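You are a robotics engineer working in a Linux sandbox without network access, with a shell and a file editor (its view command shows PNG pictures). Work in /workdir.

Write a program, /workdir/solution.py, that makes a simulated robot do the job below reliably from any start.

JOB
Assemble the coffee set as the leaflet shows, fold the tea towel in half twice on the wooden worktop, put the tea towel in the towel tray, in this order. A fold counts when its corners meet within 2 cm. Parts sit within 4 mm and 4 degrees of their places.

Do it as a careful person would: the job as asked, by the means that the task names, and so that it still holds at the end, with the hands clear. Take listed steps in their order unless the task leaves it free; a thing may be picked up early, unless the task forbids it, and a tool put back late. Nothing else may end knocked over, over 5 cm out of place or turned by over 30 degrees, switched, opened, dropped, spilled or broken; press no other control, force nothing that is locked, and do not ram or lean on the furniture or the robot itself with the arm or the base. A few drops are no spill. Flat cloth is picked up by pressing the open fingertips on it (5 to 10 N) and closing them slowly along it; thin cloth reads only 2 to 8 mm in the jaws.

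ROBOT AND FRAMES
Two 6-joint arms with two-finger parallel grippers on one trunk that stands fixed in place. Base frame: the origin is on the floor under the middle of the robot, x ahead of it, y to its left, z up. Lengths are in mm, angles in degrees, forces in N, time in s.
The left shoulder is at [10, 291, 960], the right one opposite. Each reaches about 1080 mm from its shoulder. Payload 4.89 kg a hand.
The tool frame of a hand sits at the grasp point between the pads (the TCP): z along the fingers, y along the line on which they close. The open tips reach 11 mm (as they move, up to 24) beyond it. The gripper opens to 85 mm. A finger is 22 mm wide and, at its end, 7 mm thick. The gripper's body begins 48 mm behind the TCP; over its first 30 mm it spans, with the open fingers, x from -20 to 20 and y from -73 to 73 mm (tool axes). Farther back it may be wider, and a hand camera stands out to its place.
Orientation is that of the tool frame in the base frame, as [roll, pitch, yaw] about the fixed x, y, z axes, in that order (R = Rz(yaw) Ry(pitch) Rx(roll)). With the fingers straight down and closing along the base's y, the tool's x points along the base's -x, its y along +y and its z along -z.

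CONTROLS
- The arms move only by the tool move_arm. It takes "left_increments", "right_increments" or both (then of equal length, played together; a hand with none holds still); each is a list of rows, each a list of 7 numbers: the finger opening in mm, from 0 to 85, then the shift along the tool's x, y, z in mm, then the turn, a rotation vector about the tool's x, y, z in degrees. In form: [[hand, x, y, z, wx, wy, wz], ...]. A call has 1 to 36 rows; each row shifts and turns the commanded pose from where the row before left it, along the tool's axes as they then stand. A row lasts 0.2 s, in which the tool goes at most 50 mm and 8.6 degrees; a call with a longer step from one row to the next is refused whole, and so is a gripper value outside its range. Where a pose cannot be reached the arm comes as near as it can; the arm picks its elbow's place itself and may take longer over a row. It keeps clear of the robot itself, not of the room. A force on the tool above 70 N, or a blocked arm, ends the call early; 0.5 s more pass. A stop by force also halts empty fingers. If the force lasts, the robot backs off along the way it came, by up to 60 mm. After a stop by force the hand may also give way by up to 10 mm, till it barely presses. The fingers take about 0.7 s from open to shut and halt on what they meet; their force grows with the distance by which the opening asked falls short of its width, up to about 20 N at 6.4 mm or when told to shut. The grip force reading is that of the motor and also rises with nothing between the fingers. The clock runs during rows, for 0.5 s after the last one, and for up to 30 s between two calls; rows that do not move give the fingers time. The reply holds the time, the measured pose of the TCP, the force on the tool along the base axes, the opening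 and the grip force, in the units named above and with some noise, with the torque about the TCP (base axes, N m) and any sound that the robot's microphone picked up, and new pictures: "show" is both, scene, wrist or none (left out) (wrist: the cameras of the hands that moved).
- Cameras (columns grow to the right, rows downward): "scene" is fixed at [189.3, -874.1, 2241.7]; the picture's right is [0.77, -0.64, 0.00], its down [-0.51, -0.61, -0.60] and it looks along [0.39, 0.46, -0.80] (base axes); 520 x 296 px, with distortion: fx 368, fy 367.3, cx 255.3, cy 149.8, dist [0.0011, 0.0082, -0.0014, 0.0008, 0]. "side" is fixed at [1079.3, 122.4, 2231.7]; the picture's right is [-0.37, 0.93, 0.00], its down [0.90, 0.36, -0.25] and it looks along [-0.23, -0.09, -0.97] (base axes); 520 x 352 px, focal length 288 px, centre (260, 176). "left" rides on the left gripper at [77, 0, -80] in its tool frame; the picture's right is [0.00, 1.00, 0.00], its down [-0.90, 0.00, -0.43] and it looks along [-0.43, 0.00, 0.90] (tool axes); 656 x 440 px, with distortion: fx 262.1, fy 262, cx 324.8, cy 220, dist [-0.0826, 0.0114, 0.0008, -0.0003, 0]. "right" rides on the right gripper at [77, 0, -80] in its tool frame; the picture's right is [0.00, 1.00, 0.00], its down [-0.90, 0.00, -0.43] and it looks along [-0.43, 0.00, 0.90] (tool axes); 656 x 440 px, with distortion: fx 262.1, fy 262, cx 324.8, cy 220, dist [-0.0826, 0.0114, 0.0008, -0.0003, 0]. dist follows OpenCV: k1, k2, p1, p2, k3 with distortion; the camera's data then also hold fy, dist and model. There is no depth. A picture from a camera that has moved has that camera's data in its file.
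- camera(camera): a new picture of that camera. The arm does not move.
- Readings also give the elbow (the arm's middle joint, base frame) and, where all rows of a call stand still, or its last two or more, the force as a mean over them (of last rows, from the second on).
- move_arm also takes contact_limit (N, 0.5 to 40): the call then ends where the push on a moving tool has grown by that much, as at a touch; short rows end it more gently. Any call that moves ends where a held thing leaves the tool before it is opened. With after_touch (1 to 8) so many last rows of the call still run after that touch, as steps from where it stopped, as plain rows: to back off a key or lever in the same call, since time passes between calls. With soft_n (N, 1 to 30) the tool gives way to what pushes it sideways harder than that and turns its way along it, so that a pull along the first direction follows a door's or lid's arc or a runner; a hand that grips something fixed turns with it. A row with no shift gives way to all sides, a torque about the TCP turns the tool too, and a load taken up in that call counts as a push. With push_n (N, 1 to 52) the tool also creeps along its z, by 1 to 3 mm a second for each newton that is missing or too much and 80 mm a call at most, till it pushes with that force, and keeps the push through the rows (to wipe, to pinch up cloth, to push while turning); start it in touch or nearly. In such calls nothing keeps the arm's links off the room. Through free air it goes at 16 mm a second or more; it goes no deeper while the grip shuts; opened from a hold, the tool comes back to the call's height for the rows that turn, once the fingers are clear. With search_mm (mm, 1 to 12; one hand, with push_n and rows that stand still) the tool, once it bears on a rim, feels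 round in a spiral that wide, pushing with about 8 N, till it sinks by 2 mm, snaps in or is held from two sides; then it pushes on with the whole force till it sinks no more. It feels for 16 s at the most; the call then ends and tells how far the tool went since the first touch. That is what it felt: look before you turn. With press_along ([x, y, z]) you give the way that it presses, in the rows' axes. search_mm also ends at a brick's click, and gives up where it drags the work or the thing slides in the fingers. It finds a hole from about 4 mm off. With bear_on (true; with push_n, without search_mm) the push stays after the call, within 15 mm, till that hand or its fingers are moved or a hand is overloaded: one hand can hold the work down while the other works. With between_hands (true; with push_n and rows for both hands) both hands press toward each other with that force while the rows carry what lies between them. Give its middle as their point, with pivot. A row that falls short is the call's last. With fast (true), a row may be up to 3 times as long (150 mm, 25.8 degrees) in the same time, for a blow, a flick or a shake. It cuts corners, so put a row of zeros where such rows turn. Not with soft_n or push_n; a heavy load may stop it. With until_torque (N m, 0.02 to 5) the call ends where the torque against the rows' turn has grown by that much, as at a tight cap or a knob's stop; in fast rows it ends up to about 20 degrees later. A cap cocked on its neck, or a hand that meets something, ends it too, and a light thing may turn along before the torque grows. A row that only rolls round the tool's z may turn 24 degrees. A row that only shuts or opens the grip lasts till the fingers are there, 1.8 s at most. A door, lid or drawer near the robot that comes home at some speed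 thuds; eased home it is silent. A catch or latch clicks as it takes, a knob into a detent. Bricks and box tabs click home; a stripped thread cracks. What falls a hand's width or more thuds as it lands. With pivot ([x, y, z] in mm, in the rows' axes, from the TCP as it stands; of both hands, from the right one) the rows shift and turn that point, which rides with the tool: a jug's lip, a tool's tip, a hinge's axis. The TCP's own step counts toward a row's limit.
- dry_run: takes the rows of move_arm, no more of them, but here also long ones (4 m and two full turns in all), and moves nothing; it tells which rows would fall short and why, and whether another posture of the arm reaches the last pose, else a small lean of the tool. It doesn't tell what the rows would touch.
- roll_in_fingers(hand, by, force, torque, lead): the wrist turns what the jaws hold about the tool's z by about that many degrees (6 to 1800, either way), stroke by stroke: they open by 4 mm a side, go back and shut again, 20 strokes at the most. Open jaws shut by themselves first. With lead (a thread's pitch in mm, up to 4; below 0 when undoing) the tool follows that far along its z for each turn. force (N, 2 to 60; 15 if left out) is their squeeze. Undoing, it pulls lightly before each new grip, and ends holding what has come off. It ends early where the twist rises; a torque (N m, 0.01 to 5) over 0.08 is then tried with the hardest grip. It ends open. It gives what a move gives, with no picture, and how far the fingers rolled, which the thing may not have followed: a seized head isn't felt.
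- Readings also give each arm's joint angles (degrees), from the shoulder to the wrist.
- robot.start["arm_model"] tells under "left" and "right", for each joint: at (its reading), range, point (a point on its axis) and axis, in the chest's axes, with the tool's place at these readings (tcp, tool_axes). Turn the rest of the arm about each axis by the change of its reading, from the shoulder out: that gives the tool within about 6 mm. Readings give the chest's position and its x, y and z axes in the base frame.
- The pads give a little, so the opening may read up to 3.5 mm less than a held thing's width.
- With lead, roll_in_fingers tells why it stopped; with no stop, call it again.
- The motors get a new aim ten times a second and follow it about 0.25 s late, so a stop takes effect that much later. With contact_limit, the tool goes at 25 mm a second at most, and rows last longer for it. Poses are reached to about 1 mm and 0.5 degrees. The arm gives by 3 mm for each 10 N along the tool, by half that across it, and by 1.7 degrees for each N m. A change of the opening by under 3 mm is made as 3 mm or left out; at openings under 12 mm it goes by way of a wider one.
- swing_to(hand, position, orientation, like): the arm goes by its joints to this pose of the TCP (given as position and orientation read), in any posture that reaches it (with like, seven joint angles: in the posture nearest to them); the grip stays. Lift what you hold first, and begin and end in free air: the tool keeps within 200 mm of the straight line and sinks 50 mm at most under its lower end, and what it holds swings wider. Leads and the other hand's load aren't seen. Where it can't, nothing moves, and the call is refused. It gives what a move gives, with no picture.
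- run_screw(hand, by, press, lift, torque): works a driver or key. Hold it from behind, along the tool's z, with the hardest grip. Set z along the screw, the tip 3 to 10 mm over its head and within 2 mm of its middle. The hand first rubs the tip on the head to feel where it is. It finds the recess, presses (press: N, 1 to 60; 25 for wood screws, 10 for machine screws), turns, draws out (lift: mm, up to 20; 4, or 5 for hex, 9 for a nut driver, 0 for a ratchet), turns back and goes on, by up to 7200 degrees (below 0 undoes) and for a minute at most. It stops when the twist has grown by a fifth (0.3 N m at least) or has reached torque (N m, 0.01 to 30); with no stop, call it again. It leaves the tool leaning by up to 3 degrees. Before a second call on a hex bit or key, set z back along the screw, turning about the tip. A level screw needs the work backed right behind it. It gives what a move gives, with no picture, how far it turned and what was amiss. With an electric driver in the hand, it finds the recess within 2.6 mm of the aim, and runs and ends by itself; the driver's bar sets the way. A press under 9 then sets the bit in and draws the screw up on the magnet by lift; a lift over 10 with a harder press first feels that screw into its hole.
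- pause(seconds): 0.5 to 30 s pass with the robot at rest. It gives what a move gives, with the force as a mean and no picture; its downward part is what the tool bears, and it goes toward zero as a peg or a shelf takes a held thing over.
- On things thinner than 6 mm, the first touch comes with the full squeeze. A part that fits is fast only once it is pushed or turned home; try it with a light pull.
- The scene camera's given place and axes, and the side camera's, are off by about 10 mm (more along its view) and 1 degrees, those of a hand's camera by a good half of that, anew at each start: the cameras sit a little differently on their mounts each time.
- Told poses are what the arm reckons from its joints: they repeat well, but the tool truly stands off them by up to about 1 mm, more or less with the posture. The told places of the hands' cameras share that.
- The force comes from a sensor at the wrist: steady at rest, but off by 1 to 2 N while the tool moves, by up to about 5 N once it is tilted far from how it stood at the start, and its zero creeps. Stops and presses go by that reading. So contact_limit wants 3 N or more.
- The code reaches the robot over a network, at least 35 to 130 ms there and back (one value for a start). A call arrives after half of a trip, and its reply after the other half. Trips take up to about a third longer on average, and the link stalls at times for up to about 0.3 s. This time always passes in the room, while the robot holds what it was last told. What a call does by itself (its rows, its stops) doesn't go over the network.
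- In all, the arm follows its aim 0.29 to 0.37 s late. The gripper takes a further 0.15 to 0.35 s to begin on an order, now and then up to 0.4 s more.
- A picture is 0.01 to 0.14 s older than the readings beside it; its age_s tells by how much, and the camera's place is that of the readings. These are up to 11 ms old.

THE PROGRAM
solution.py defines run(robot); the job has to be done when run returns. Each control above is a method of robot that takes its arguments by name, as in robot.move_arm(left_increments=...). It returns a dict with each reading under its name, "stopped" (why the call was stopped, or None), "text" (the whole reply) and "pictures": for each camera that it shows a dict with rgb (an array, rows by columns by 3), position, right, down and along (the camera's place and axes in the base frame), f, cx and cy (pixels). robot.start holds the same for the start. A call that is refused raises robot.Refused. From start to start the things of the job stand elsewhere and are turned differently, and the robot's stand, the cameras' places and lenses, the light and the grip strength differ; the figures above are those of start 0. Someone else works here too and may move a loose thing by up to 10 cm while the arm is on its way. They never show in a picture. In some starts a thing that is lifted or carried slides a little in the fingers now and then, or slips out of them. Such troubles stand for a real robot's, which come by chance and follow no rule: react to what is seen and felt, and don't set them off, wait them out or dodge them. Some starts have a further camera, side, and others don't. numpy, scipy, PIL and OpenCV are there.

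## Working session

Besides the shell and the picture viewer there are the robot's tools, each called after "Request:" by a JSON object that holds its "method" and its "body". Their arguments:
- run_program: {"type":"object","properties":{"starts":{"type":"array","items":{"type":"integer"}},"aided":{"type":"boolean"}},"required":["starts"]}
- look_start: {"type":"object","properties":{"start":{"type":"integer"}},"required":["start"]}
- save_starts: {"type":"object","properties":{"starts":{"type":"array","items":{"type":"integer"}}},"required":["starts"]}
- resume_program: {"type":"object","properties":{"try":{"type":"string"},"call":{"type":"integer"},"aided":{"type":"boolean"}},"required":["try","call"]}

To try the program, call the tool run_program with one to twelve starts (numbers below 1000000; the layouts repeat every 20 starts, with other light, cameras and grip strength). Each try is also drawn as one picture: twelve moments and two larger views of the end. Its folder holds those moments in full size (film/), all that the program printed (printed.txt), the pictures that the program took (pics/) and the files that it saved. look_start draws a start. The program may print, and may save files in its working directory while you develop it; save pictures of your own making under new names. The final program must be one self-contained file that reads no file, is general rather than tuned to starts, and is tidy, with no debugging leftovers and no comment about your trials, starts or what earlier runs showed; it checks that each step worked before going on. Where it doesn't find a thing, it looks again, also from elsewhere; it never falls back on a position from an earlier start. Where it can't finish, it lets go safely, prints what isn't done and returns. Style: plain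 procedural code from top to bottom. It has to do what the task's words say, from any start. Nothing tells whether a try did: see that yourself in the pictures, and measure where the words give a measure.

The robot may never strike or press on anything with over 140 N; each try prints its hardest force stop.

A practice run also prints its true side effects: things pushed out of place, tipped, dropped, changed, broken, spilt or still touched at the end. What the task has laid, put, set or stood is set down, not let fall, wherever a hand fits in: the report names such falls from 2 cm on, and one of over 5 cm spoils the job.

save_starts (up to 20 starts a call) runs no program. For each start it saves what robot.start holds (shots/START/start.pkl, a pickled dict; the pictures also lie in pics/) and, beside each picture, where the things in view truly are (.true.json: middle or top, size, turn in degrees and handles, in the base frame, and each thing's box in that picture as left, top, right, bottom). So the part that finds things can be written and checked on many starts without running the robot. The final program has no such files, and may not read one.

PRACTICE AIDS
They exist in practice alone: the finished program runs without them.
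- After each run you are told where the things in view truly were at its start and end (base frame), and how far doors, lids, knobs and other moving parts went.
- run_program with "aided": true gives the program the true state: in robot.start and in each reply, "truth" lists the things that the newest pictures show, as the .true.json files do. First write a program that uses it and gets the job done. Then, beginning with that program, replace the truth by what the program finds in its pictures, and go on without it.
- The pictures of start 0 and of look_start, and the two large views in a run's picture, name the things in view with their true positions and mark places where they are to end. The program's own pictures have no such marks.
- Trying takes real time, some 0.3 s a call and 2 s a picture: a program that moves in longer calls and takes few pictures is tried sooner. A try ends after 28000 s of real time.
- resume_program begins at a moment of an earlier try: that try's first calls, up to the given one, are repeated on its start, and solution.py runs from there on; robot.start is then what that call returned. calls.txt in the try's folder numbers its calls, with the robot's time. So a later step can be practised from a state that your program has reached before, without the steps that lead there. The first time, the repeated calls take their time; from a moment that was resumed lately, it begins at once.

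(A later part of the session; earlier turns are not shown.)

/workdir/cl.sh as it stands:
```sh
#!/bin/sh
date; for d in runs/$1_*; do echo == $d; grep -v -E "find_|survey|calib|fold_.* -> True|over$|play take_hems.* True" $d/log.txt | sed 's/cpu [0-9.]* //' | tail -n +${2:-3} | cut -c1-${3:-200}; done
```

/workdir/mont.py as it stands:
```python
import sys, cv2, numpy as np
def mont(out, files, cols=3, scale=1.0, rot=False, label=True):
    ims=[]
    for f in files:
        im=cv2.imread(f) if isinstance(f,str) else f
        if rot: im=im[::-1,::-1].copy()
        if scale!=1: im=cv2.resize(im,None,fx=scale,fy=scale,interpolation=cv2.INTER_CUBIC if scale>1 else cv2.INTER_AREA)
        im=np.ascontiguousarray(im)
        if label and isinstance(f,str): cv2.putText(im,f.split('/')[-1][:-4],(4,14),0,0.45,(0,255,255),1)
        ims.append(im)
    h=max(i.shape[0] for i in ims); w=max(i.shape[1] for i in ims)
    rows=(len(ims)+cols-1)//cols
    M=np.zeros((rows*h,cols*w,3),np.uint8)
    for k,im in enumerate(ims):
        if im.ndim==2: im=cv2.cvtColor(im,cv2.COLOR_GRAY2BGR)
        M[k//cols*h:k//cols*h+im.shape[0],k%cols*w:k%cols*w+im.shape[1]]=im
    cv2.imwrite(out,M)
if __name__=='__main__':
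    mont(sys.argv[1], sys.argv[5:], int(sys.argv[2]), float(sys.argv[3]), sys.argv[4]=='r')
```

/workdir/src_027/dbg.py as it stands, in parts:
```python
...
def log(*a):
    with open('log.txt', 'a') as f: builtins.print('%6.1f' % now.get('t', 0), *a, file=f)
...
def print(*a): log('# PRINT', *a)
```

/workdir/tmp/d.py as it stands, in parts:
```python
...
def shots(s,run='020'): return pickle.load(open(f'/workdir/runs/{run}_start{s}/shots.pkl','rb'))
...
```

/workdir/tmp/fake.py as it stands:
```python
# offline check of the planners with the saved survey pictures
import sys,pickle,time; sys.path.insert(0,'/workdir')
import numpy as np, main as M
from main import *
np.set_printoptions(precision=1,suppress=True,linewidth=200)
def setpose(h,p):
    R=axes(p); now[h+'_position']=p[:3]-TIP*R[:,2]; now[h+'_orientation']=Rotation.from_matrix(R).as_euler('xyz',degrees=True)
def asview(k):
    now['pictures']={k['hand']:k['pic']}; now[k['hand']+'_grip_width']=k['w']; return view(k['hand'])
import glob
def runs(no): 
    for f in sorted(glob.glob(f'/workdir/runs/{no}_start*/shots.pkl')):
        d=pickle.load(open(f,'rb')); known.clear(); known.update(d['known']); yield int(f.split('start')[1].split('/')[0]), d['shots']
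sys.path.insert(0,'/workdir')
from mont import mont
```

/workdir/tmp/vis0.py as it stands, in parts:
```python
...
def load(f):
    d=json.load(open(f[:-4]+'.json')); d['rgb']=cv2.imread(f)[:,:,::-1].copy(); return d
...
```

```bash
cd /workdir; for s in 245 255 259; do tail -n 12 runs/028_start$s/log.txt | cut -c1-250; echo; done; echo; tail -n 22 runs/028_start257/log.txt | cut -c1-260; echo;  tail -n 22 runs/028_start241/log.txt | cut -c1-260
```

```text
 129.1 # put filter lid -> True cpu 0.1 
 129.1 # plan_grip milk pot -> [2,0,-70] cpu 0.3 
 135.2   play pick milk pot True None ('right', '[ 639.8 -143.8  922.1    1.8   -0.4   -0. ]', 'to', '[ 640.1 -143.5  922.3    2.     0.     0. ]', 'F', [-0.6, 0.3, 0.4], 'w', 58.0)
 137.4 # pick milk pot -> [2,-70] cpu 0.4 ('err [-1.   0.5] z[910.0, 954.0] tilt 0', 36.0)
 140.7 # set_down milk pot -> [ 726.9 -122.3  930.4    0.7   -1.9  -70. ] cpu 0.0 in hand [-1.1  0.2 12.9] held [ 0.2  0.  12.4] tilt 0 w 36.0
 140.7 # board_in_place milk pot -> True cpu 0.0 
 142.6   play put milk pot False stopped in row 6 (right hand): the force on the tool changed by as much as was asked; the commanded pose now lies on the row's line, as far along as the tool got ('right', '[ 726.5 -123.   935.1    0.8   -1.9  -70.3]'
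 148.4 # is_seated [D] milk pot -> True cpu 0.0 seen [ 0.5 -1.   0. ] true [-0.2 -0.5] z[918.0, 962.0] tilt 0
 148.4 # put milk pot -> True cpu 0.1 
 154.6 # see_towel -> (711,-53) (964,-49) (964,347) (721,348) cpu 0.2 TRUE (712,-54,1) (1013,-57,1) (1022,346,1) (721,348,1)
 154.6 # PRINT Not done: fold the tea towel, put the tea towel in the tray (the tea towel does not lie open).
 159.4 # over

 125.8 # put filter lid -> True cpu 0.1 
 125.8 # plan_grip milk pot -> [2,0,-50] cpu 0.3 
 132.4   play pick milk pot True None ('right', '[ 672.  -424.3  922.2    2.    -0.1   -0.3]', 'to', '[ 672.1 -424.5  922.3    2.     0.     0. ]', 'F', [-0.2, -0.5, 0.3], 'w', 58.1)
 134.5 # pick milk pot -> [2,-50] cpu 0.4 ('err [1.  0.5] z[910.0, 954.0] tilt 0', 36.3)
 139.6 # set_down milk pot -> [ 872.5 -196.   930.2    1.3   -1.5  -50. ] cpu 0.0 in hand [ 1.5  0.1 24.3] held [ 0.5 -0.  12.2] tilt 0 w 36.3
 139.6 # board_in_place milk pot -> True cpu 0.0 
 141.0   play put milk pot False stopped in row 4 (right hand): the force on the tool changed by as much as was asked; the commanded pose now lies on the row's line, as far along as the tool got ('right', '[ 872.4 -195.7  942.4    1.2   -1.3  -50.1]'
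 146.4 # is_seated [D] milk pot -> True cpu 0.0 seen [0.  0.5 0. ] true [-0.2  1.1] z[918.0, 962.0] tilt 0
 146.4 # put milk pot -> True cpu 0.1 
 152.2 # see_towel -> (713,-103) (975,-99) (975,297) (721,299) cpu 0.2 TRUE (712,-104,1) (1013,-107,1) (1022,296,1) (721,298,1)
 152.2 # PRINT Not done: fold the tea towel, put the tea towel in the tray (the tea towel does not lie open).
 156.6 # over

 126.2 # plan_grip milk pot -> [4,10,90] cpu 0.3 
 132.5   play pick milk pot True None ('right', '[836.5 -82.8 922.5   3.9   0.7  10.1]', 'to', '[836.6 -82.5 922.3   3.9   0.7  10. ]', 'F', [0.2, -0.1, 1.6], 'w', 58.5)
 134.8 # pick milk pot -> [4,90] cpu 0.4 ('err [-0.5  0.5] z[910.0, 954.0] tilt 0', 37.2)
 140.4 # set_down milk pot -> [ 785.  -272.5  930.5    0.     4.    90. ] cpu 0.0 in hand [ 0.8 -0.4 12.3] held [ 0.8  0.  12.4] tilt 0 w 37.2
 140.4 # board_in_place milk pot -> True cpu 0.0 
 142.4   play put milk pot False stopped in row 6 (right hand): the force on the tool changed by as much as was asked; the commanded pose now lies on the row's line, as far along as the tool got ('right', '[ 785.  -272.2  930.8    0.2    4.    90. ]'
 148.2 # is_seated [D] milk pot -> True cpu 0.0 seen [ 0.5 -0.5  0. ] true [ 0.  -1.5] z[918.0, 962.0] tilt 0
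 148.2 # put milk pot -> True cpu 0.1 
 154.6   play see_towel  False None ('left', '[ 729.1  402.4 1118.7    0.     0.2   -0.2]', 'to', '[ 757.   397.4 1116.     0.     0.     0. ]', 'F', [-0.2, -0.7, -0.1], 'w', 85.1) ('right', '[ 735.3   32.6 1112.4    0.     0.1   -0.2]', 'to', '[ 757
 154.6 # see_towel -> (750,33) (958,35) (958,437) (764,435) cpu 0.2 TRUE (749,34,1) (1050,28,1) (1064,430,1) (763,437,1)
 154.6 # PRINT Not done: fold the tea towel, put the tea towel in the tray (the tea towel does not lie open).
 159.8 # over


 112.2 # is_seated [D] filter chamber -> True cpu 0.0 seen [0. 1. 0.] true [0.5 2.1] z[989.0, 1041.0] tilt 0
 112.2 # put filter chamber -> True cpu 0.1 
 112.2 # plan_grip filter press -> [0,0,0] cpu 0.3 
 117.6   play pick filter press True None ('right', '[ 685.4 -403.4  941.5   -0.1    0.    -0.2]', 'to', '[ 685.5 -403.5  941.     0.     0.     0. ]', 'F', [0.1, 0.4, 0.7], 'w', 35.9)
 119.1 # pick filter press -> [0,0] cpu 0.4 ('err [0.5 0.5] z[910.0, 951.0] tilt 0', 11.7)
 122.7 # set_down filter press -> [ 725.8 -253.5 1023.9    0.     0.     0. ] cpu 0.0 in hand [-0.5 -0.6 31.8] held [-0.2 -0.  31.6] tilt 0 w 11.7
 122.7 # board_in_place filter press -> True cpu 0.0 
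 126.8   play put filter press False stopped in row 17 (right hand): the force on the tool changed by as much as was asked; the commanded pose now lies on the row's line, as far along as the tool got ('right', '[ 725.7 -252.1 1023.7    0.1   -0.    -0.2]', 'to
 135.2 # is_seated [D] filter press -> False cpu 0.0 seen [0.  3.5 0. ] true [0.5 4.1] z[992.0, 1033.0] tilt 0
 135.2 # put filter press -> False cpu 0.1 
 151.9 # survey -> [D,D,D,D,D] cpu 0.1 
 151.9 # find_board -> True cpu 0.4 
 151.9 # find_part [D,D,D,D,D] filter press -> False cpu 0.3 err [0. 2.] z[992.0, 1033.0] tilt 0
 151.9 # find_part [D,D,D,D,D] filter lid -> True cpu 0.3 err [1. 1.] z[910.0, 937.0] tilt 0
 151.9 # find_part [D,D,D,D,D] milk pot -> True cpu 0.3 err [0.5 2.5] z[910.0, 954.0] tilt 0
 170.6 # survey -> [D,D,D,D,D] cpu 0.1 
 170.6 # find_board -> True cpu 0.4 
 170.6 # find_part [D,D,D,D,D] filter press -> False cpu 0.3 err [0. 2.] z[992.0, 1033.0] tilt 0
 170.6 # find_part [D,D,D,D,D] filter lid -> True cpu 0.3 err [1.  0.5] z[910.0, 937.0] tilt 0
 170.6 # find_part [D,D,D,D,D] milk pot -> True cpu 0.3 err [1.  2.5] z[910.0, 954.0] tilt 0
 170.6 # PRINT Not done: assemble the coffee set, fold the tea towel, put the tea towel in the tray (the filter press was not found).
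 176.1 # over

 211.6 # pinch [left] 30 -> True cpu 0.0 [7.5]
 219.1 # carry -> True cpu 0.0 
 231.4 # fold_sideways -> True cpu 0.1 
 235.1 # see_stack -> (550,-126) (694,-131) (707,70) (545,70) cpu 0.1 TRUE c0(-7,-126,-15) c1(-4,+3,0) c2(-12,-1,-4) c3(-9,+1,5) top 21 MAX 12
 250.8 # see_tray -> None cpu 0.1 ('[767.5 493.3 910. ]', '-1.1', [769.0, 494.0, 925.0], -91.0)
 255.8 # see_stack -> (624,-128) (770,-132) (782,70) (619,71) cpu 0.1 TRUE c0(59,-126,1) c1(+6,+3,12) c2(-4,-1,12) c3(+2,+2,18) top 21 MAX 11
 262.8 # pinch [left] 38 -> True cpu 0.0 [3.1]
 279.6 # see_stack -> (630,413) (792,400) (814,601) (650,613) cpu 0.1 TRUE c0(73,414,5) c1(+7,+4,16) c2(+0,+5,17) c3(+8,+13,21) top 26 MAX 15
 279.6 # is_in_tray -> False cpu 0.1 
 282.9 # see_tray -> None cpu 0.1 ('[768.7 493.6 910. ]', '-0.9', [769.0, 494.0, 925.0], -91.0)
 284.8 # see_stack -> (630,413) (793,400) (815,602) (652,614) cpu 0.1 TRUE c0(73,414,5) c1(+7,+4,16) c2(+0,+5,17) c3(+8,+13,21) top 26 MAX 15
 291.6 # pinch [left] 38 -> True cpu 0.0 [6.5]
 302.2   play  False stopped in row 8 (left hand): the held thing left the tool; the commanded pose is now the measured one ('left', '[734.9 579.6 941.7   0.3  -0.3  -1. ]', 'to', '[735.2 589.2 932.    0.   -0.   -0.9]', 'F', [1.3, 0.7, -1.2], 'w', 7.1)
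 308.0 # see_stack -> (631,400) (791,388) (815,583) (642,582) cpu 0.1 TRUE c0(71,401,5) c1(+8,+3,16) c2(+1,+5,16) c3(+8,+16,22) top 32 MAX 18
 308.0 # is_in_tray -> False cpu 0.1 
 311.3 # see_tray -> None cpu 0.1 ('[768. 458. 910.]', '0.0', [770.0, 459.0, 925.0], -91.0)
 313.2 # see_stack -> (630,401) (792,387) (816,583) (644,583) cpu 0.1 TRUE c0(71,401,5) c1(+8,+3,16) c2(+1,+5,16) c3(+8,+16,22) top 32 MAX 18
 319.8 # pinch [left] 38 -> True cpu 0.0 [6.5]
 335.7 # see_stack -> (640,379) (800,372) (821,561) (649,555) cpu 0.1 TRUE c0(77,381,5) c1(+9,+3,16) c2(+2,+7,17) c3(+7,+21,23) top 38 MAX 22
 335.7 # is_in_tray -> False cpu 0.1 
 335.7 # PRINT Not done: put the tea towel in the tray (the tea towel could not be laid in the tray).
 338.9 # over
```

```bash
cd /workdir; grep -E "calib|find_part|is_seated|look_ag" runs/028_start257/log.txt | cut -c1-200; for d in runs/028_*; do echo $d; grep -E "is_seated" $d/log.txt | sed 's/.*\[D\]//; s/cpu [0-9.]*//' | awk '{printf "%s | ", $0} END {print ""}' | sed 's/filter //g; s/tasting //; s/ z\[[^]]*\]//g; s/tilt/t/g; s/-> True//g; s/  */ /g; s/ 0. \] true/] T/g'; done; grep -E "see_towel|pinch|hems" runs/028_start241/log.txt | cut -c1-220
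```

```text
  17.8 # calibrate -> True cpu 2.5 ('[  3.2  -1.4 -15.7   0.3   0.1   0.9]', '[-0.2 -1.5 -0.3  0.5  0.  -0.2]')
  17.8 # find_part [D,D,D,D,D,D] tasting glass -> True cpu 0.7 err [0.5 1.5] z[910.0, 980.0] tilt 0
  17.8 # find_part [D,D,D,D,D,D] filter saucer -> True cpu 0.5 err [1. 1.] z[910.0, 928.0] tilt 0
  17.8 # find_part [D,D,D,D,D,D] filter chamber -> True cpu 0.4 err [1.  1.5] z[910.0, 962.0] tilt 0
  17.8 # find_part [D,D,D,D,D,D] filter press -> True cpu 0.4 err [1. 1.] z[910.0, 951.0] tilt 0
  17.8 # find_part [D,D,D,D,D,D] filter lid -> True cpu 0.4 err [1. 1.] z[910.0, 937.0] tilt 0
  17.8 # find_part [D,D,D,D,D,D] milk pot -> True cpu 0.4 err [0.5 2. ] z[910.0, 954.0] tilt 0
  47.2 # is_seated [D] tasting glass -> True cpu 0.1 seen [-1.   1.5  0. ] true [0.5 2.1] z[918.0, 988.0] tilt 0
  73.1 # find_part [D,D,D,D,D] filter saucer -> True cpu 0.4 err [1.5 1.5] z[910.0, 928.0] tilt 0
  73.1 # find_part [D,D,D,D,D] filter chamber -> True cpu 0.3 err [1.  1.5] z[910.0, 962.0] tilt 0
  73.1 # find_part [D,D,D,D,D] filter press -> True cpu 0.3 err [1. 1.] z[910.0, 951.0] tilt 0
  73.1 # find_part [D,D,D,D,D] filter lid -> True cpu 0.3 err [1.  0.5] z[910.0, 937.0] tilt 0
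  73.1 # find_part [D,D,D,D,D] milk pot -> True cpu 0.3 err [0.5 2.5] z[910.0, 954.0] tilt 0
  73.1 # look_again [filter saucer,filter chamber,filter press,filter lid,milk pot] -> None cpu 2.1 
  93.4 # is_seated [D] filter saucer -> True cpu 0.0 seen [0.5 1.  0. ] true [1.5 2.1] z[982.0, 1000.0] tilt 0
 112.2 # is_seated [D] filter chamber -> True cpu 0.0 seen [0. 1. 0.] true [0.5 2.1] z[989.0, 1041.0] tilt 0
 135.2 # is_seated [D] filter press -> False cpu 0.0 seen [0.  3.5 0. ] true [0.5 4.1] z[992.0, 1033.0] tilt 0
 151.9 # find_part [D,D,D,D,D] filter press -> False cpu 0.3 err [0. 2.] z[992.0, 1033.0] tilt 0
 151.9 # find_part [D,D,D,D,D] filter lid -> True cpu 0.3 err [1. 1.] z[910.0, 937.0] tilt 0
 151.9 # find_part [D,D,D,D,D] milk pot -> True cpu 0.3 err [0.5 2.5] z[910.0, 954.0] tilt 0
 170.6 # find_part [D,D,D,D,D] filter press -> False cpu 0.3 err [0. 2.] z[992.0, 1033.0] tilt 0
 170.6 # find_part [D,D,D,D,D] filter lid -> True cpu 0.3 err [1.  0.5] z[910.0, 937.0] tilt 0
 170.6 # find_part [D,D,D,D,D] milk pot -> True cpu 0.3 err [1.  2.5] z[910.0, 954.0] tilt 0
runs/028_start241
 glass seen [-0.5 0.5] T [1. 0.5] t 0 | saucer seen [-0.5 1.] T [0. 0.5] t 0 | chamber seen [0. 0. 0.] true [ 0. -0.5] t 0 | press seen [0. 1. 0.] true [1. 0.5] t 0 | lid seen [0.5 0.] T [ 0. -0.5] t 0 | milk pot seen [-1. 1. 0.] true [-1. 0.5] t 0 | 
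runs/028_start245
 glass seen [-0.5 0.] T [-0.6 0.5] t 0 | saucer seen [-1. -1. 0.] true [-1.6 -0.5] t 0 | chamber seen [ 0.5 -1.] T [ 0.4 -0.5] t 0 | press seen [-0.5 1.] T [-1.6 1.5] t 0 | lid seen [ 0.5 -0.5] T [0.4 0.5] t 0 | milk pot seen [ 0.5 -1.] T [-0.2 -0.5] t 0 | 
runs/028_start248
 glass seen [ 0.5 -1.] T [-0.1 -1.5] t 0 | saucer seen [ 0.5 -1.5] T [-0.1 -2.5] t 0 | chamber seen [ 0.5 -1.] T [-0.1 -1.5] t 0 | press seen [1. 2. 0.] true [0.9 1.5] t 0 | lid seen [ 2. -0.5] T [-1.1 -1.5] t 7 | milk pot seen [ 0.5 -1.5] T [ 0. -1.9] t 0 | 
runs/028_start249
 glass seen [ 0. -1. 0.] true [ 0.6 -1.1] t 0 | saucer seen [0.5 0.] T [ 0.6 -0.1] t 0 | chamber seen [-1. -0.5] T [-0.4 -1.1] t 0 | press seen [0. 0. 0.] true [-0.4 -0.1] t 0 | lid seen [ 0.5 -1.] T [-0.4 -1.1] t 0 | milk pot seen [0.5 0.5] T [0.3 0. ] t 0 | 
runs/028_start251
 glass seen [ 0.5 -0.5] T [ 0.1 -0.6] t 0 | saucer seen [ 0. -0.5] T [-0.9 -0.6] t 0 | chamber seen [0.5 0.] T [-0.9 -0.6] t 0 | press seen [-0.5 -1.] T [-1.9 -1.6] t 0 | lid seen [ 0. -1. 0.] true [-1.9 -0.6] t 0 | milk pot seen [-1. -0.5] T [-1.3 -0.7] t 0 | 
runs/028_start252
 glass seen [-1. 0.5] T [0.1 1.5] t 0 | saucer seen [-1. 0.5] T [0.1 1.5] t 0 | chamber seen [0.5 0.5] T [0.1 0.5] t 0 | press seen [0. 1. 0.] true [0.1 1.5] t 0 | lid seen [0.5 0.5] T [0.1 1.5] t 0 | milk pot seen [-1.5 0.] T [-1.2 -0. ] t 0 | 
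runs/028_start253
 glass seen [ 0. -1. 0.] true [-0.2 -1.5] t 0 | saucer seen [-0.5 -0.5] T [-1.2 -0.5] t 0 | chamber seen [ 1. -1. 0.] true [-0.2 -1.5] t 0 | press seen [ 0.5 -1.5] T [-0.2 -2.5] t 0 | lid seen [ 1.5 -1.] T [-0.2 -1.5] t 0 | milk pot seen [0.5 0.] T [-0.4 -1.6] t 0 | 
runs/028_start255
 glass seen [-0.5 -0.5] T [ 0.3 -0.6] t 0 | saucer seen [0.5 1.] T [0.3 0.4] t 0 | chamber seen [-0.5 0.5] T [-0.7 0.4] t 0 | press seen [ 0.5 -1.] T [ 0.3 -1.6] t 0 | lid seen [1. 0. 0.] true [ 0.3 -0.6] t 0 | milk pot seen [0. 0.5] T [-0.2 1.1] t 0 | 
runs/028_start257
 glass seen [-1. 1.5] T [0.5 2.1] t 0 | saucer seen [0.5 1.] T [1.5 2.1] t 0 | chamber seen [0. 1. 0.] true [0.5 2.1] t 0 | press -> False seen [0. 3.5] T [0.5 4.1] t 0 | 
runs/028_start259
 glass seen [-0.5 -1.] T [ 0. -2.5] t 0 | saucer seen [-0.5 -0.5] T [ 0. -1.5] t 0 | chamber seen [ 0. -1.5] T [ 0. -2.5] t 0 | press seen [-1. 0. 0.] true [-1. -0.5] t 0 | lid seen [ 1. -2. 0.] true [ 0. -2.5] t 0 | milk pot seen [ 0.5 -0.5] T [ 0. -1.5] t 0 | 
 145.9 # see_towel -> (650,-90) (950,-89) (954,310) (655,310) cpu 0.2 TRUE (650,-93,1) (952,-92,1) (955,311,1) (654,310,1)
 159.6 # see_towel -> (561,-110) (845,-109) (845,291) (558,288) cpu 0.2 TRUE (560,-116,-24) (846,-112,1) (846,291,1) (556,287,-22)
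 169.0 # pinch [left,right] 36 -> True cpu 0.0 [2.0, 2.0]
 182.6 # see_towel -> (561,-106) (702,-108) (700,294) (557,286) cpu 0.2 TRUE c0(-12,-116,-7) c1(+4,+4,7) c3(-12,287,-2) c2-c3(-2,+0,10) top 16 MAX 6
 193.0   play take_hems right True None ('right', '[570.3 274.  913.3  72.1   0.3  90.4]', 'to', '[570.  272.8 913.   72.    0.   90. ]', 'F', [-2.6, -2.4, -0.2], 'w', 50.3)
 205.4 # take_hems right -> True cpu 0.0 2.7
 211.6 # pinch [left] 30 -> True cpu 0.0 [7.5]
 262.8 # pinch [left] 38 -> True cpu 0.0 [3.1]
 291.6 # pinch [left] 38 -> True cpu 0.0 [6.5]
 319.8 # pinch [left] 38 -> True cpu 0.0 [6.5]
```

View /workdir/runs/028_start241/film.png

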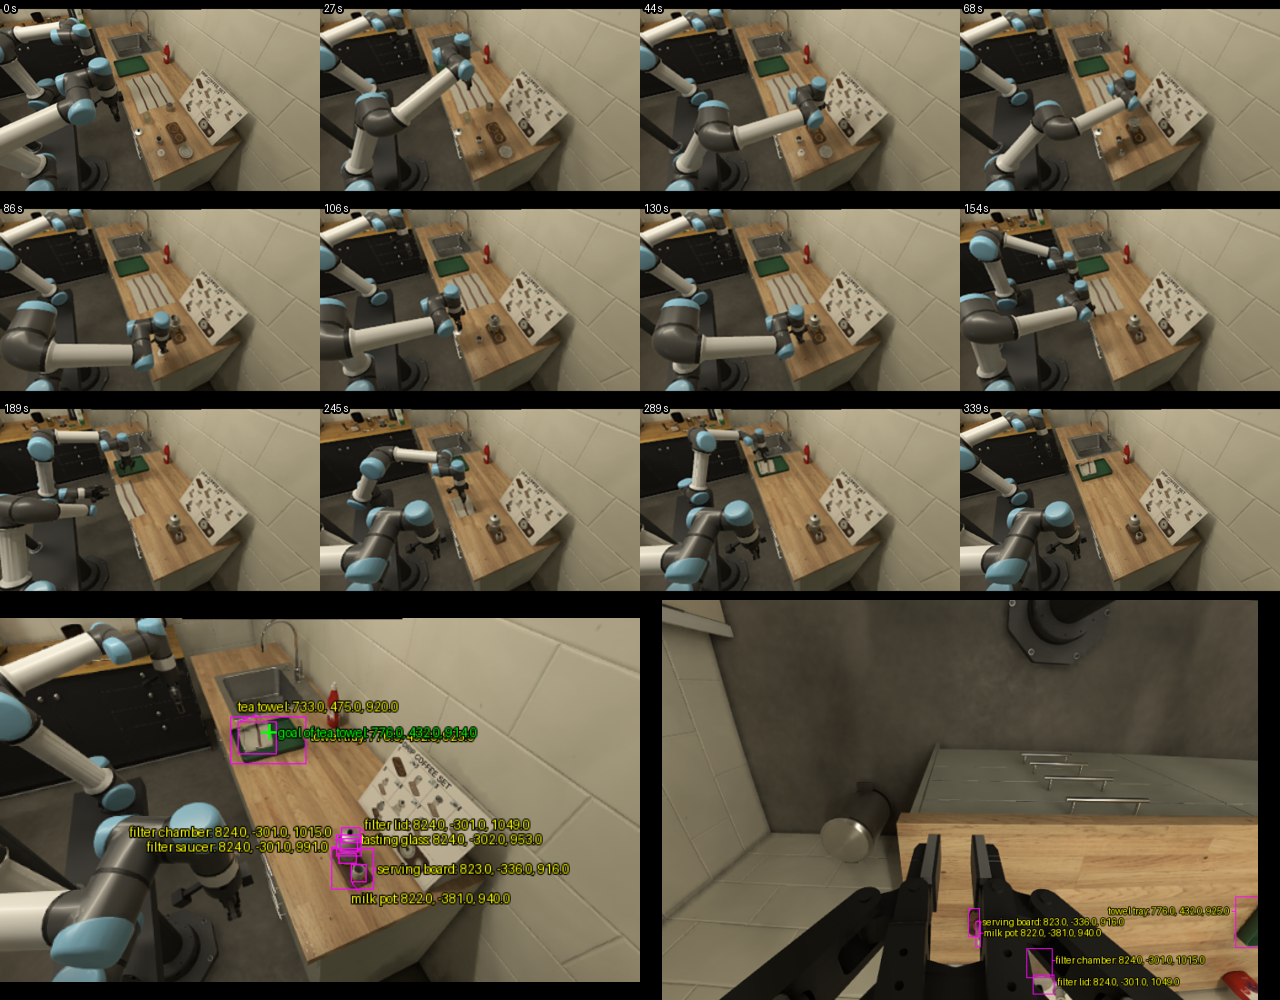

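```bash
cd /workdir; python3 - <<'E'
import pickle,glob
for s in (248,257):
    d=pickle.load(open(f'/workdir/runs/028_start{s}/shots.pkl','rb'))
    print(s,d['known']['big ring'],d['known']['small ring'])
    for i,k in enumerate(d['shots']):
        T=k['truth']
        if k['t']>85: print(i,k['t'],k['tag'],[(n.split()[-1],[int(c) for c in T[n]['centre']],T[n]['tilt']) for n in ('serving board','tasting glass','filter saucer','filter chamber','filter press','filter lid')])
E
grep -E "press|lid" runs/028_start248/log.txt | sed 's/stopped in row \([0-9]*\).*got/row \1/' | cut -c1-250
```

```text
248 [ 728.5 -304.5  910. ] [ 710.  -381.5  910. ]
19 85.8 pick filter press [('board', [720, -336, 916], 0), ('glass', [728, -305, 953], 0), ('saucer', [728, -306, 991], 0), ('chamber', [728, -305, 1015], 0), ('press', [844, -462, 930], 0), ('lid', [711, -478, 924], 0)]
20 95.5 board_in_place filter press [('board', [720, -336, 916], 0), ('glass', [728, -305, 953], 0), ('saucer', [728, -306, 991], 0), ('chamber', [728, -305, 1015], 0), ('press', [726, -306, 1074], 0), ('lid', [711, -478, 924], 0)]
21 106.7 put filter press [('board', [720, -336, 916], 0), ('glass', [728, -305, 953], 0), ('saucer', [728, -304, 991], 0), ('chamber', [728, -304, 1015], 0), ('press', [729, -302, 1013], 0), ('lid', [711, -478, 924], 0)]
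22 109.3 pick filter lid [('board', [720, -336, 916], 0), ('glass', [728, -305, 953], 0), ('saucer', [728, -304, 991], 0), ('chamber', [728, -304, 1015], 0), ('press', [729, -302, 1013], 0), ('lid', [711, -478, 924], 0)]
23 118.6 board_in_place filter lid [('board', [720, -336, 916], 0), ('glass', [728, -305, 953], 0), ('saucer', [728, -304, 991], 0), ('chamber', [728, -304, 1015], 0), ('press', [729, -302, 1013], 0), ('lid', [726, -305, 1068], 0)]
24 126.2 put filter lid [('board', [720, -336, 916], 0), ('glass', [728, -305, 953], 0), ('saucer', [728, -304, 991], 0), ('chamber', [728, -304, 1015], 0), ('press', [728, -303, 1013], 0), ('lid', [727, -305, 1053], 7)]
25 128.5 pick milk pot [('board', [720, -336, 916], 0), ('glass', [728, -305, 953], 0), ('saucer', [728, -304, 991], 0), ('chamber', [728, -304, 1015], 0), ('press', [728, -303, 1013], 0), ('lid', [727, -305, 1053], 7)]
26 137.0 board_in_place milk pot [('board', [720, -336, 916], 0), ('glass', [728, -305, 953], 0), ('saucer', [728, -304, 991], 0), ('chamber', [728, -304, 1015], 0), ('press', [728, -303, 1013], 0), ('lid', [727, -305, 1053], 7)]
27 144.4 put milk pot [('board', [720, -336, 916], 0), ('glass', [728, -305, 953], 0), ('saucer', [728, -304, 991], 0), ('chamber', [728, -304, 1015], 0), ('press', [728, -303, 1013], 0), ('lid', [729, -303, 1049], 0)]
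28 150.0 see_towel  [('board', [720, -336, 916], 0), ('glass', [728, -305, 953], 0), ('saucer', [728, -304, 991], 0), ('chamber', [728, -304, 1015], 0), ('press', [728, -303, 1013], 0), ('lid', [729, -303, 1049], 0)]
29 150.0 see_towel  [('board', [720, -336, 916], 0), ('glass', [728, -305, 953], 0), ('saucer', [728, -304, 991], 0), ('chamber', [728, -304, 1015], 0), ('press', [728, -303, 1013], 0), ('lid', [729, -303, 1049], 0)]
257 [ 726.5 -253.5  910. ] [ 696.5 -180.5  910. ]
20 87.5 board_in_place filter saucer [('board', [713, -225, 916], 0), ('glass', [726, -254, 953], 0), ('saucer', [726, -254, 991], 1), ('chamber', [842, -212, 936], 0), ('press', [685, -405, 931], 0), ('lid', [778, -366, 923], 0)]
21 93.4 put filter saucer [('board', [713, -225, 916], 0), ('glass', [726, -254, 953], 0), ('saucer', [727, -254, 991], 0), ('chamber', [842, -212, 936], 0), ('press', [685, -405, 931], 0), ('lid', [778, -366, 923], 0)]
22 95.7 pick filter chamber [('board', [713, -225, 916], 0), ('glass', [726, -254, 953], 0), ('saucer', [727, -254, 991], 0), ('chamber', [842, -212, 936], 0), ('press', [685, -405, 931], 0), ('lid', [778, -366, 923], 0)]
23 104.4 board_in_place filter chamber [('board', [713, -225, 916], 0), ('glass', [726, -254, 953], 0), ('saucer', [727, -254, 991], 0), ('chamber', [726, -254, 1038], 1), ('press', [685, -405, 931], 0), ('lid', [778, -366, 923], 0)]
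24 112.2 put filter chamber [('board', [713, -225, 916], 0), ('glass', [726, -254, 953], 0), ('saucer', [727, -254, 991], 0), ('chamber', [726, -254, 1015], 0), ('press', [685, -405, 931], 0), ('lid', [778, -366, 923], 0)]
25 114.7 pick filter press [('board', [713, -225, 916], 0), ('glass', [726, -254, 953], 0), ('saucer', [727, -254, 991], 0), ('chamber', [726, -254, 1015], 0), ('press', [685, -405, 931], 0), ('lid', [778, -366, 923], 0)]
26 122.7 board_in_place filter press [('board', [713, -225, 916], 0), ('glass', [726, -254, 953], 0), ('saucer', [727, -254, 991], 0), ('chamber', [726, -254, 1015], 0), ('press', [726, -255, 1074], 0), ('lid', [778, -366, 923], 0)]
27 135.2 put filter press [('board', [713, -225, 916], 0), ('glass', [726, -254, 953], 0), ('saucer', [726, -253, 991], 0), ('chamber', [726, -253, 1015], 0), ('press', [726, -252, 1013], 0), ('lid', [778, -366, 923], 0)]
28 138.3 survey  [('board', [713, -225, 916], 0), ('glass', [726, -254, 953], 0), ('saucer', [726, -253, 991], 0), ('chamber', [726, -253, 1015], 0), ('press', [726, -252, 1013], 0), ('lid', [778, -366, 923], 0)]
29 141.5 survey  [('board', [713, -225, 916], 0), ('glass', [726, -254, 953], 0), ('saucer', [726, -253, 991], 0), ('chamber', [726, -253, 1015], 0), ('press', [726, -252, 1013], 0), ('lid', [778, -366, 923], 0)]
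30 145.0 survey  [('board', [713, -225, 916], 0), ('glass', [726, -254, 953], 0), ('saucer', [726, -253, 991], 0), ('chamber', [726, -253, 1015], 0), ('press', [726, -252, 1013], 0), ('lid', [778, -366, 923], 0)]
31 148.6 survey  [('board', [713, -225, 916], 0), ('glass', [726, -254, 953], 0), ('saucer', [726, -253, 991], 0), ('chamber', [726, -253, 1015], 0), ('press', [726, -252, 1013], 0), ('lid', [778, -366, 923], 0)]
32 151.9 survey  [('board', [713, -225, 916], 0), ('glass', [726, -254, 953], 0), ('saucer', [726, -253, 991], 0), ('chamber', [726, -253, 1015], 0), ('press', [726, -252, 1013], 0), ('lid', [778, -366, 923], 0)]
33 156.7 survey  [('board', [713, -225, 916], 0), ('glass', [726, -254, 953], 0), ('saucer', [726, -253, 991], 0), ('chamber', [726, -253, 1015], 0), ('press', [726, -252, 1013], 0), ('lid', [778, -366, 923], 0)]
34 160.0 survey  [('board', [713, -225, 916], 0), ('glass', [726, -254, 953], 0), ('saucer', [726, -253, 991], 0), ('chamber', [726, -253, 1015], 0), ('press', [726, -252, 1013], 0), ('lid', [778, -366, 923], 0)]
35 163.7 survey  [('board', [713, -225, 916], 0), ('glass', [726, -254, 953], 0), ('saucer', [726, -253, 991], 0), ('chamber', [726, -253, 1015], 0), ('press', [726, -252, 1013], 0), ('lid', [778, -366, 923], 0)]
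36 167.3 survey  [('board', [713, -225, 916], 0), ('glass', [726, -254, 953], 0), ('saucer', [726, -253, 991], 0), ('chamber', [726, -253, 1015], 0), ('press', [726, -252, 1013], 0), ('lid', [778, -366, 923], 0)]
37 170.6 survey  [('board', [713, -225, 916], 0), ('glass', [726, -254, 953], 0), ('saucer', [726, -253, 991], 0), ('chamber', [726, -253, 1015], 0), ('press', [726, -252, 1013], 0), ('lid', [778, -366, 923], 0)]
  18.6 # find_part [D,D,D,D,D,D] filter press -> True cpu 0.3 err [2. 0.] z[910.0, 951.0] tilt 0
  18.6 # find_part [D,D,D,D,D,D] filter lid -> True cpu 0.3 err [ 1.5 -0.5] z[910.0, 937.0] tilt 0
  83.2 # plan_grip filter press -> [0,0,0] cpu 0.3 
  89.4   play pick filter press True None ('right', '[ 846.1 -462.5  940.3    0.1   -0.1   -0.2]', 'to', '[ 845.5 -462.   941.     0.     0.     0. ]', 'F', [0.5, 0.0, 0.6], 'w', 36.4)
  91.7 # pick filter press -> [0,0] cpu 0.4 ('err [1.5 1. ] z[910.0, 951.0] tilt 0', 12.0)
  95.5 # set_down filter press -> [ 729.1 -304.5 1022.7    0.     0.     0. ] cpu 0.0 in hand [ 2.2 -0.5 30.6] held [ 0.6  0.  30.4] tilt 0 w 12.0
  95.5 # board_in_place filter press -> True cpu 0.0 
  99.6   play put filter press False row 17 ('right', '[ 729.9 -303.4 1022.5    0.1   -0.1    0.3]', 'to', '[ 729.1 -304.5 1016.7    0.     0.     0. ]', 'F', [0.5, -0.3, 1.8], 'w', 12.0)
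 106.7 # is_seated [D] filter press -> True cpu 0.0 seen [1. 2. 0.] true [0.9 1.5] z[992.0, 1033.0] tilt 0
 106.7 # put filter press -> True cpu 0.1 
 106.7 # plan_grip filter lid -> [0,0,0] cpu 0.2 
 112.9   play pick filter lid True None ('right', '[ 711.9 -478.5  926.1   -0.1    0.2    0.2]', 'to', '[ 712.5 -478.   926.     0.     0.     0. ]', 'F', [0.3, -0.6, 1.0], 'w', 37.9)
 115.1 # pick filter lid -> [0,0] cpu 0.3 ('err [1.5 0. ] z[910.0, 937.0] tilt 0', 16.1)
 118.6 # set_down filter lid -> [ 728.1 -304.5 1051.5    0.     0.     0. ] cpu 0.0 in hand [ 1.3 -0.4 15.7] held [-0.4 -0.  16.1] tilt 0 w 16.1
 118.6 # board_in_place filter lid -> True cpu 0.0 
 120.5   play put filter lid False row 7 ('right', '[ 728.7 -305.1 1056.5    0.1   -0.    -0.2]', 'to', '[ 728.1 -304.5 1045.5    0.     0.     0. ]', 'F', [0.6, -0.4, 0.6], 'w', 16.1)
 126.2 # is_seated [D] filter lid -> True cpu 0.0 seen [ 2.  -0.5  0. ] true [-1.1 -1.5] z[1035.0, 1070.0] tilt 7
 126.2 # put filter lid -> True cpu 0.1 
```

```bash
cd /workdir; cat > tmp/t17.py <<'E'
import re,glob,sys,numpy as np,collections
np.set_printoptions(precision=1,suppress=True,linewidth=200)
F=lambda s:np.array(s.replace(',',' ').split(),float)
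D=collections.defaultdict(lambda:collections.defaultdict(list))
for r in sys.argv[1:]:
  for f in sorted(glob.glob(f'/workdir/runs/{r}_*/log.txt')):
    for l in open(f):
        m=re.search(r"set_down (.*?) -> \[.*in hand \[(.*?)\] held \[(.*?)\]",l)
        if m: D[m[1]]['inhand'].append(F(m[2])-F(m[3])); last=F(m[2])-F(m[3])
        m=re.search(r"play put (.*?) (True|False).*?'\[(.*?)\]', 'to', '\[(.*?)\]'",l)
        if m: d=(F(m[3])-F(m[4]))[:3]-(0,0,6); D[m[1]]['touch'].append(np.r_[d,last[2]])
        m=re.search(r"is_seated \[D\] (.*?) -> .*seen \[(.*?)\] true \[(.*?)\]",l)
        if m: D[m[1]]['seen'].append(F(m[2])[:2]); D[m[1]]['true'].append(F(m[3]))
        m=re.search(r"# pick (.*?) -> \[.*err \[(.*?)\]",l)
        if m: D[m[1]]['pick'].append(F(m[2]))
for n,d in D.items():
    print(n)
    for k in ('pick','inhand','seen','true'):
        a=np.array(d[k]); print('  ',k,len(a),'med',np.median(a,0),'sd',1.48*np.median(abs(a-np.median(a,0)),0), 'p95', np.percentile(abs(a),95,axis=0))
    a=np.array(d['touch']); print('   touch xy sd',a[:,:2].std(0),'z',np.sort(a[:,2])); print('     slid',a[a[:,2].argsort(),3][-8:])
E
python3 tmp/t17.py 020 021 028
```

```text
tasting glass
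   pick 22 med [0. 0.] sd [0.7 0.7] p95 [1.5 1. ]
   inhand 22 med [ 0.3 -0.2  0.1] sd [0.7 0.5 0.3] p95 [1.5 1.1 0.5]
   seen 22 med [0. 0.] sd [0.7 1.5] p95 [1.  1.5]
   true 22 med [ 0.4 -0.3] sd [0.7 1.4] p95 [1.5 2.1]
   touch xy sd [0.4 0.3] z [-0.5 -0.4 -0.4 -0.3 -0.3 -0.3 -0.3 -0.3 -0.3 -0.2 -0.2 -0.2 -0.2 -0.2 -0.1 -0.1 -0.1 -0.1  0.   0.1  0.3  0.3]
     slid [ 0.4 -0.5  0.4  0.2  0.1  0.1 -0.2  0.3]
filter saucer
   pick 31 med [0.  0.5] sd [0.7 0.7] p95 [1.5 1.5]
   inhand 41 med [ 0.  -0.5  0. ] sd [0.7 0.7 0.3] p95 [1.6 1.6 0.9]
   seen 21 med [-0.5  0. ] sd [0.7 0.7] p95 [1.  1.5]
   true 21 med [ 0.3 -0.1] sd [0.6 0.7] p95 [1.5 2.1]
   touch xy sd [0.4 0.5] z [-0.4 -0.3 -0.3 -0.3 -0.3 -0.2 -0.2 -0.1 -0.1 -0.1 -0.1  0.   0.   0.   0.   0.1  0.1  0.1  0.1  0.1  0.1  0.2  0.2  0.2  0.3  0.4  0.4  0.5  0.5  0.9  2.1]
     slid [ 0.2  0.   0.7  0.3  0.7 -0.4  0.4  0.9]
filter chamber
   pick 21 med [0.5 0. ] sd [0.7 0.7] p95 [1.5 1. ]
   inhand 21 med [0.2 0.  0.1] sd [0.9 0.4 0.3] p95 [1.5 1.  0.6]
   seen 21 med [0.5 0. ] sd [0.7 0.7] p95 [1.  1.5]
   true 21 med [ 0.4 -0.5] sd [0.7 1.3] p95 [1.9 2.1]
   touch xy sd [0.4 0.4] z [-0.8 -0.7 -0.5 -0.5 -0.5 -0.4 -0.4 -0.4 -0.4 -0.3 -0.3 -0.3 -0.3 -0.3 -0.2 -0.2 -0.2 -0.2 -0.2 -0.2  0.1]
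     slid [-0.3  0.6  0.  -0.5  0.4  0.3  0.3  0.3]
filter press
   pick 21 med [0.5 0. ] sd [1.5 0.7] p95 [1.5 1. ]
   inhand 21 med [ 0.4 -0.2  0.1] sd [1.  0.4 0.3] p95 [1.8 1.1 3.5]
   seen 21 med [0. 0.] sd [0.7 1.5] p95 [1. 3.]
   true 21 med [ 0.1 -0.5] sd [1.2 1.6] p95 [1.6 3.3]
   touch xy sd [0.5 0.7] z [-0.6 -0.4 -0.4 -0.3 -0.3 -0.3 -0.3 -0.2 -0.2 -0.2 -0.2 -0.2 -0.1 -0.1 -0.1  0.   0.   0.1  1.3  3.9  6.4]
     slid [-0.5  0.1  0.3  0.   0.3  1.9  3.5  6.8]
filter lid
   pick 21 med [0.5 0. ] sd [1.5 0. ] p95 [2.5 0.5]
   inhand 20 med [ 0.2  0.  -0.2] sd [1.3 0.4 0.4] p95 [1.7 0.7 0.6]
   seen 20 med [0.5 0. ] sd [0.  0.7] p95 [1.5 2. ]
   true 20 med [ 0.2 -0.6] sd [0.5 1.3] p95 [1.5 2.3]
   touch xy sd [0.4 0.3] z [-0.3 -0.1 -0.1 -0.1 -0.1  0.   0.   0.   0.   0.   0.1  0.1  0.1  0.1  0.1  0.1  0.1  0.1  0.2  5. ]
     slid [-0.2  0.1 -0.5 -0.6 -0.1 -0.4  0.2 -0.4]
milk pot
   pick 20 med [0. 0.] sd [0.7 0.7] p95 [1.5 1. ]
   inhand 20 med [0.1 0.  0. ] sd [0.8 0.3 0.5] p95 [ 1.4  0.7 12.3]
   seen 20 med [0. 0.] sd [0.7 0.7] p95 [1.5 1.5]
   true 20 med [-0.2 -0.5] sd [0.7 1.4] p95 [1.8 1.7]
   touch xy sd [0.4 0.4] z [-0.2 -0.2  0.   0.   0.1  0.2  0.3  2.7  3.2  3.7  4.   4.3  4.4  4.6  4.7  5.6  7.2 12.  12.2 15.4]
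     slid [-0.3  0.1  0.5  0.1 -0.6 11.3 12.1 15.2]
```

```bash
cd /workdir; cat > tmp/t18.py <<'E'
import re,glob,sys,pickle,numpy as np
np.set_printoptions(precision=1,suppress=True,linewidth=200)
F=lambda s:np.array(s.replace(',',' ').split(),float)
for r in sys.argv[1:]:
  for f in sorted(glob.glob(f'/workdir/runs/{r}_*/log.txt')):
    t=open(f).read()
    m=re.findall(r"play put milk pot (True|False).*?'\[(.*?)\]', 'to', '\[(.*?)\]', 'F', \[(.*?)\]",t)
    s=re.findall(r"is_seated \[D\] milk pot.*",t); h=re.findall(r"set_down milk pot.*in hand \[(.*?)\] held \[(.*?)\] (tilt \d+)",t)
    if m: print(f.split('/')[3],(F(m[0][1])-F(m[0][2]))[:3]-(0,0,6),F(m[0][2])[3:],'F',F(m[0][3]),F(h[0][0])-F(h[0][1]),h[0][2],s[0].split('seen')[1])
E
python3 tmp/t18.py 020 021 028
cd tmp; cat > t19.py <<'E'
from fake import *
for no,shots in runs('028'):
    if no!=249: continue
    ims=[]
    for k in shots:
        if k['tag'] in('board_in_place milk pot','put milk pot','pick milk pot','board_in_place filter lid'): ims.append(k['pic']['rgb'][...,::-1])
    mont('m.png',ims,2,1.0,True)
E
python3 t19.py
```

```text
021_start40 [-0.3  0.8  4.3] [ 0.3  2.  80. ] F [-0.3 -0.3  2.8] [-0.2 -0.6  0.2] tilt 0  [ 0. -1.  0.] true [ 0.2 -1.7] z[918.0, 962.0] tilt 0
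021_start41 [ 0.2 -0.4 12. ] [ 0.7  1.9 70. ] F [0.7 0.3 0.7] [ 0.3 -0.5 11.3] tilt 1  [ 1.  -0.5  0. ] true [ 1.  -0.5] z[918.0, 962.0] tilt 0
021_start42 [0.1 0.2 0. ] [ 0.7  1.9 70. ] F [0.1 0.  1. ] [-0.5  0.2 -0.4] tilt 0  [0.  1.5 0. ] true [-1.   1.3] z[918.0, 962.0] tilt 0
021_start43 [0.4 0.  0.2] [  -1.9   -0.7 -160. ] F [-0.2  0.1  0.5] [ 0.2  0.6 -0.1] tilt 0  [2.  0.5 0. ] true [2.5 0.4] z[918.0, 962.0] tilt 0
021_start44 [-0.8 -0.4  7.2] [   0.    0. -160.] F [ 0.2 -0.3  2. ] [-1.7  0.5 -0.6] tilt 0  [-0.5 -1.   0. ] true [-0.5 -0.8] z[918.0, 962.0] tilt 0
021_start45 [ 0.4  0.3 15.4] [  0.7  -1.9 -70. ] F [ 0.5 -0.6  0.9] [ 0.2 -1.1 15.2] tilt 1  [0.  0.5 0. ] true [-0.2  0.5] z[918.0, 962.0] tilt 0
021_start46 [ 0.7 -0.2  4. ] [ 1.   1.7 60. ] F [-0.7 -0.2  0.1] [ 0.2  0.3 -0.6] tilt 0  [0.5 1.5 0. ] true [ 1.1 -0.1] z[918.0, 962.0] tilt 0
021_start47 [0.6 0.9 4.6] [ 0.3  2.  80. ] F [-0.2  0.4  1.4] [ 0.9 -0.   0.1] tilt 1  [ 1.  -0.5  0. ] true [ 1.8 -1.6] z[918.0, 962.0] tilt 0
021_start48 [ 0.2 -0.3 -0.2] [ 1.   1.7 60. ] F [-0.3  0.3  1.7] [-0.4 -0.2  0.1] tilt 0  [0. 0. 0.] true [ 0.  -0.9] z[918.0, 962.0] tilt 0
021_start49 [-0.5 -0.3  0. ] [2. 0. 0.] F [0.8 0.5 0.9] [0.5 0.5 0.4] tilt 1  [-0.5  0.   0. ] true [-0.7 -1. ] z[918.0, 962.0] tilt 0
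021_start55 [-0.7  0.1  5.6] [  1.   -1.7 -60. ] F [-0.4  0.1  1.1] [ 1.  -0.2  0.1] tilt 0  [0.  1.5 0. ] true [-0.2  1.1] z[918.0, 962.0] tilt 0
028_start241 [-0.1 -0.1  3.2] [ 0.7  1.9 70. ] F [-0.1  0.1 -0.5] [-0.8  0.   0.4] tilt 0  [-1.  1.  0.] true [-1.   0.5] z[918.0, 962.0] tilt 0
028_start245 [-0.4 -0.7  4.7] [  0.7  -1.9 -70. ] F [-0.2  0.   1.7] [-1.3  0.2  0.5] tilt 0  [ 0.5 -1.   0. ] true [-0.2 -0.5] z[918.0, 962.0] tilt 0
028_start248 [ 0.  -0.2 -0.2] [ 1.   1.7 60. ] F [ 0.3 -0.3  1.2] [ 1.2  0.  -0.1] tilt 1  [ 0.5 -1.5  0. ] true [ 0.  -1.9] z[918.0, 962.0] tilt 0
028_start249 [0.5 0.8 0.1] [2. 0. 0.] F [ 0.  -0.1  1.6] [-0.1  0.  -0.3] tilt 0  [0.5 0.5 0. ] true [0.3 0. ] z[918.0, 962.0] tilt 0
028_start251 [ 0.7 -0.6  3.7] [2. 0. 0.] F [0.6 0.9 0.7] [ 1.4 -0.2 -0.1] tilt 1  [-1.  -0.5  0. ] true [-1.3 -0.7] z[918.0, 962.0] tilt 0
028_start252 [0.5 0.3 4.4] [  -1.5   -1.3 -140. ] F [-0.4  0.6 -1. ] [-1.   0.7 -0.3] tilt 0  [-1.5  0.   0. ] true [-1.2 -0. ] z[918.0, 962.0] tilt 0
028_start253 [-0.3  0.   2.7] [ 0.3  2.  80. ] F [ 0.8  0.3 -0.7] [ 0.  -0.2  0. ] tilt 0  [0.5 0.  0. ] true [-0.4 -1.6] z[918.0, 962.0] tilt 0
028_start255 [-0.1  0.3 12.2] [  1.3  -1.5 -50. ] F [-0.6 -0.2  0.5] [ 1.   0.1 12.1] tilt 0  [0.  0.5 0. ] true [-0.2  1.1] z[918.0, 962.0] tilt 0
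028_start259 [0.  0.3 0.3] [ 0.  4. 90.] F [ 0.9 -0.2  1.7] [ 0.  -0.4 -0.1] tilt 0  [ 0.5 -0.5  0. ] true [ 0.  -1.5] z[918.0, 962.0] tilt 0
```

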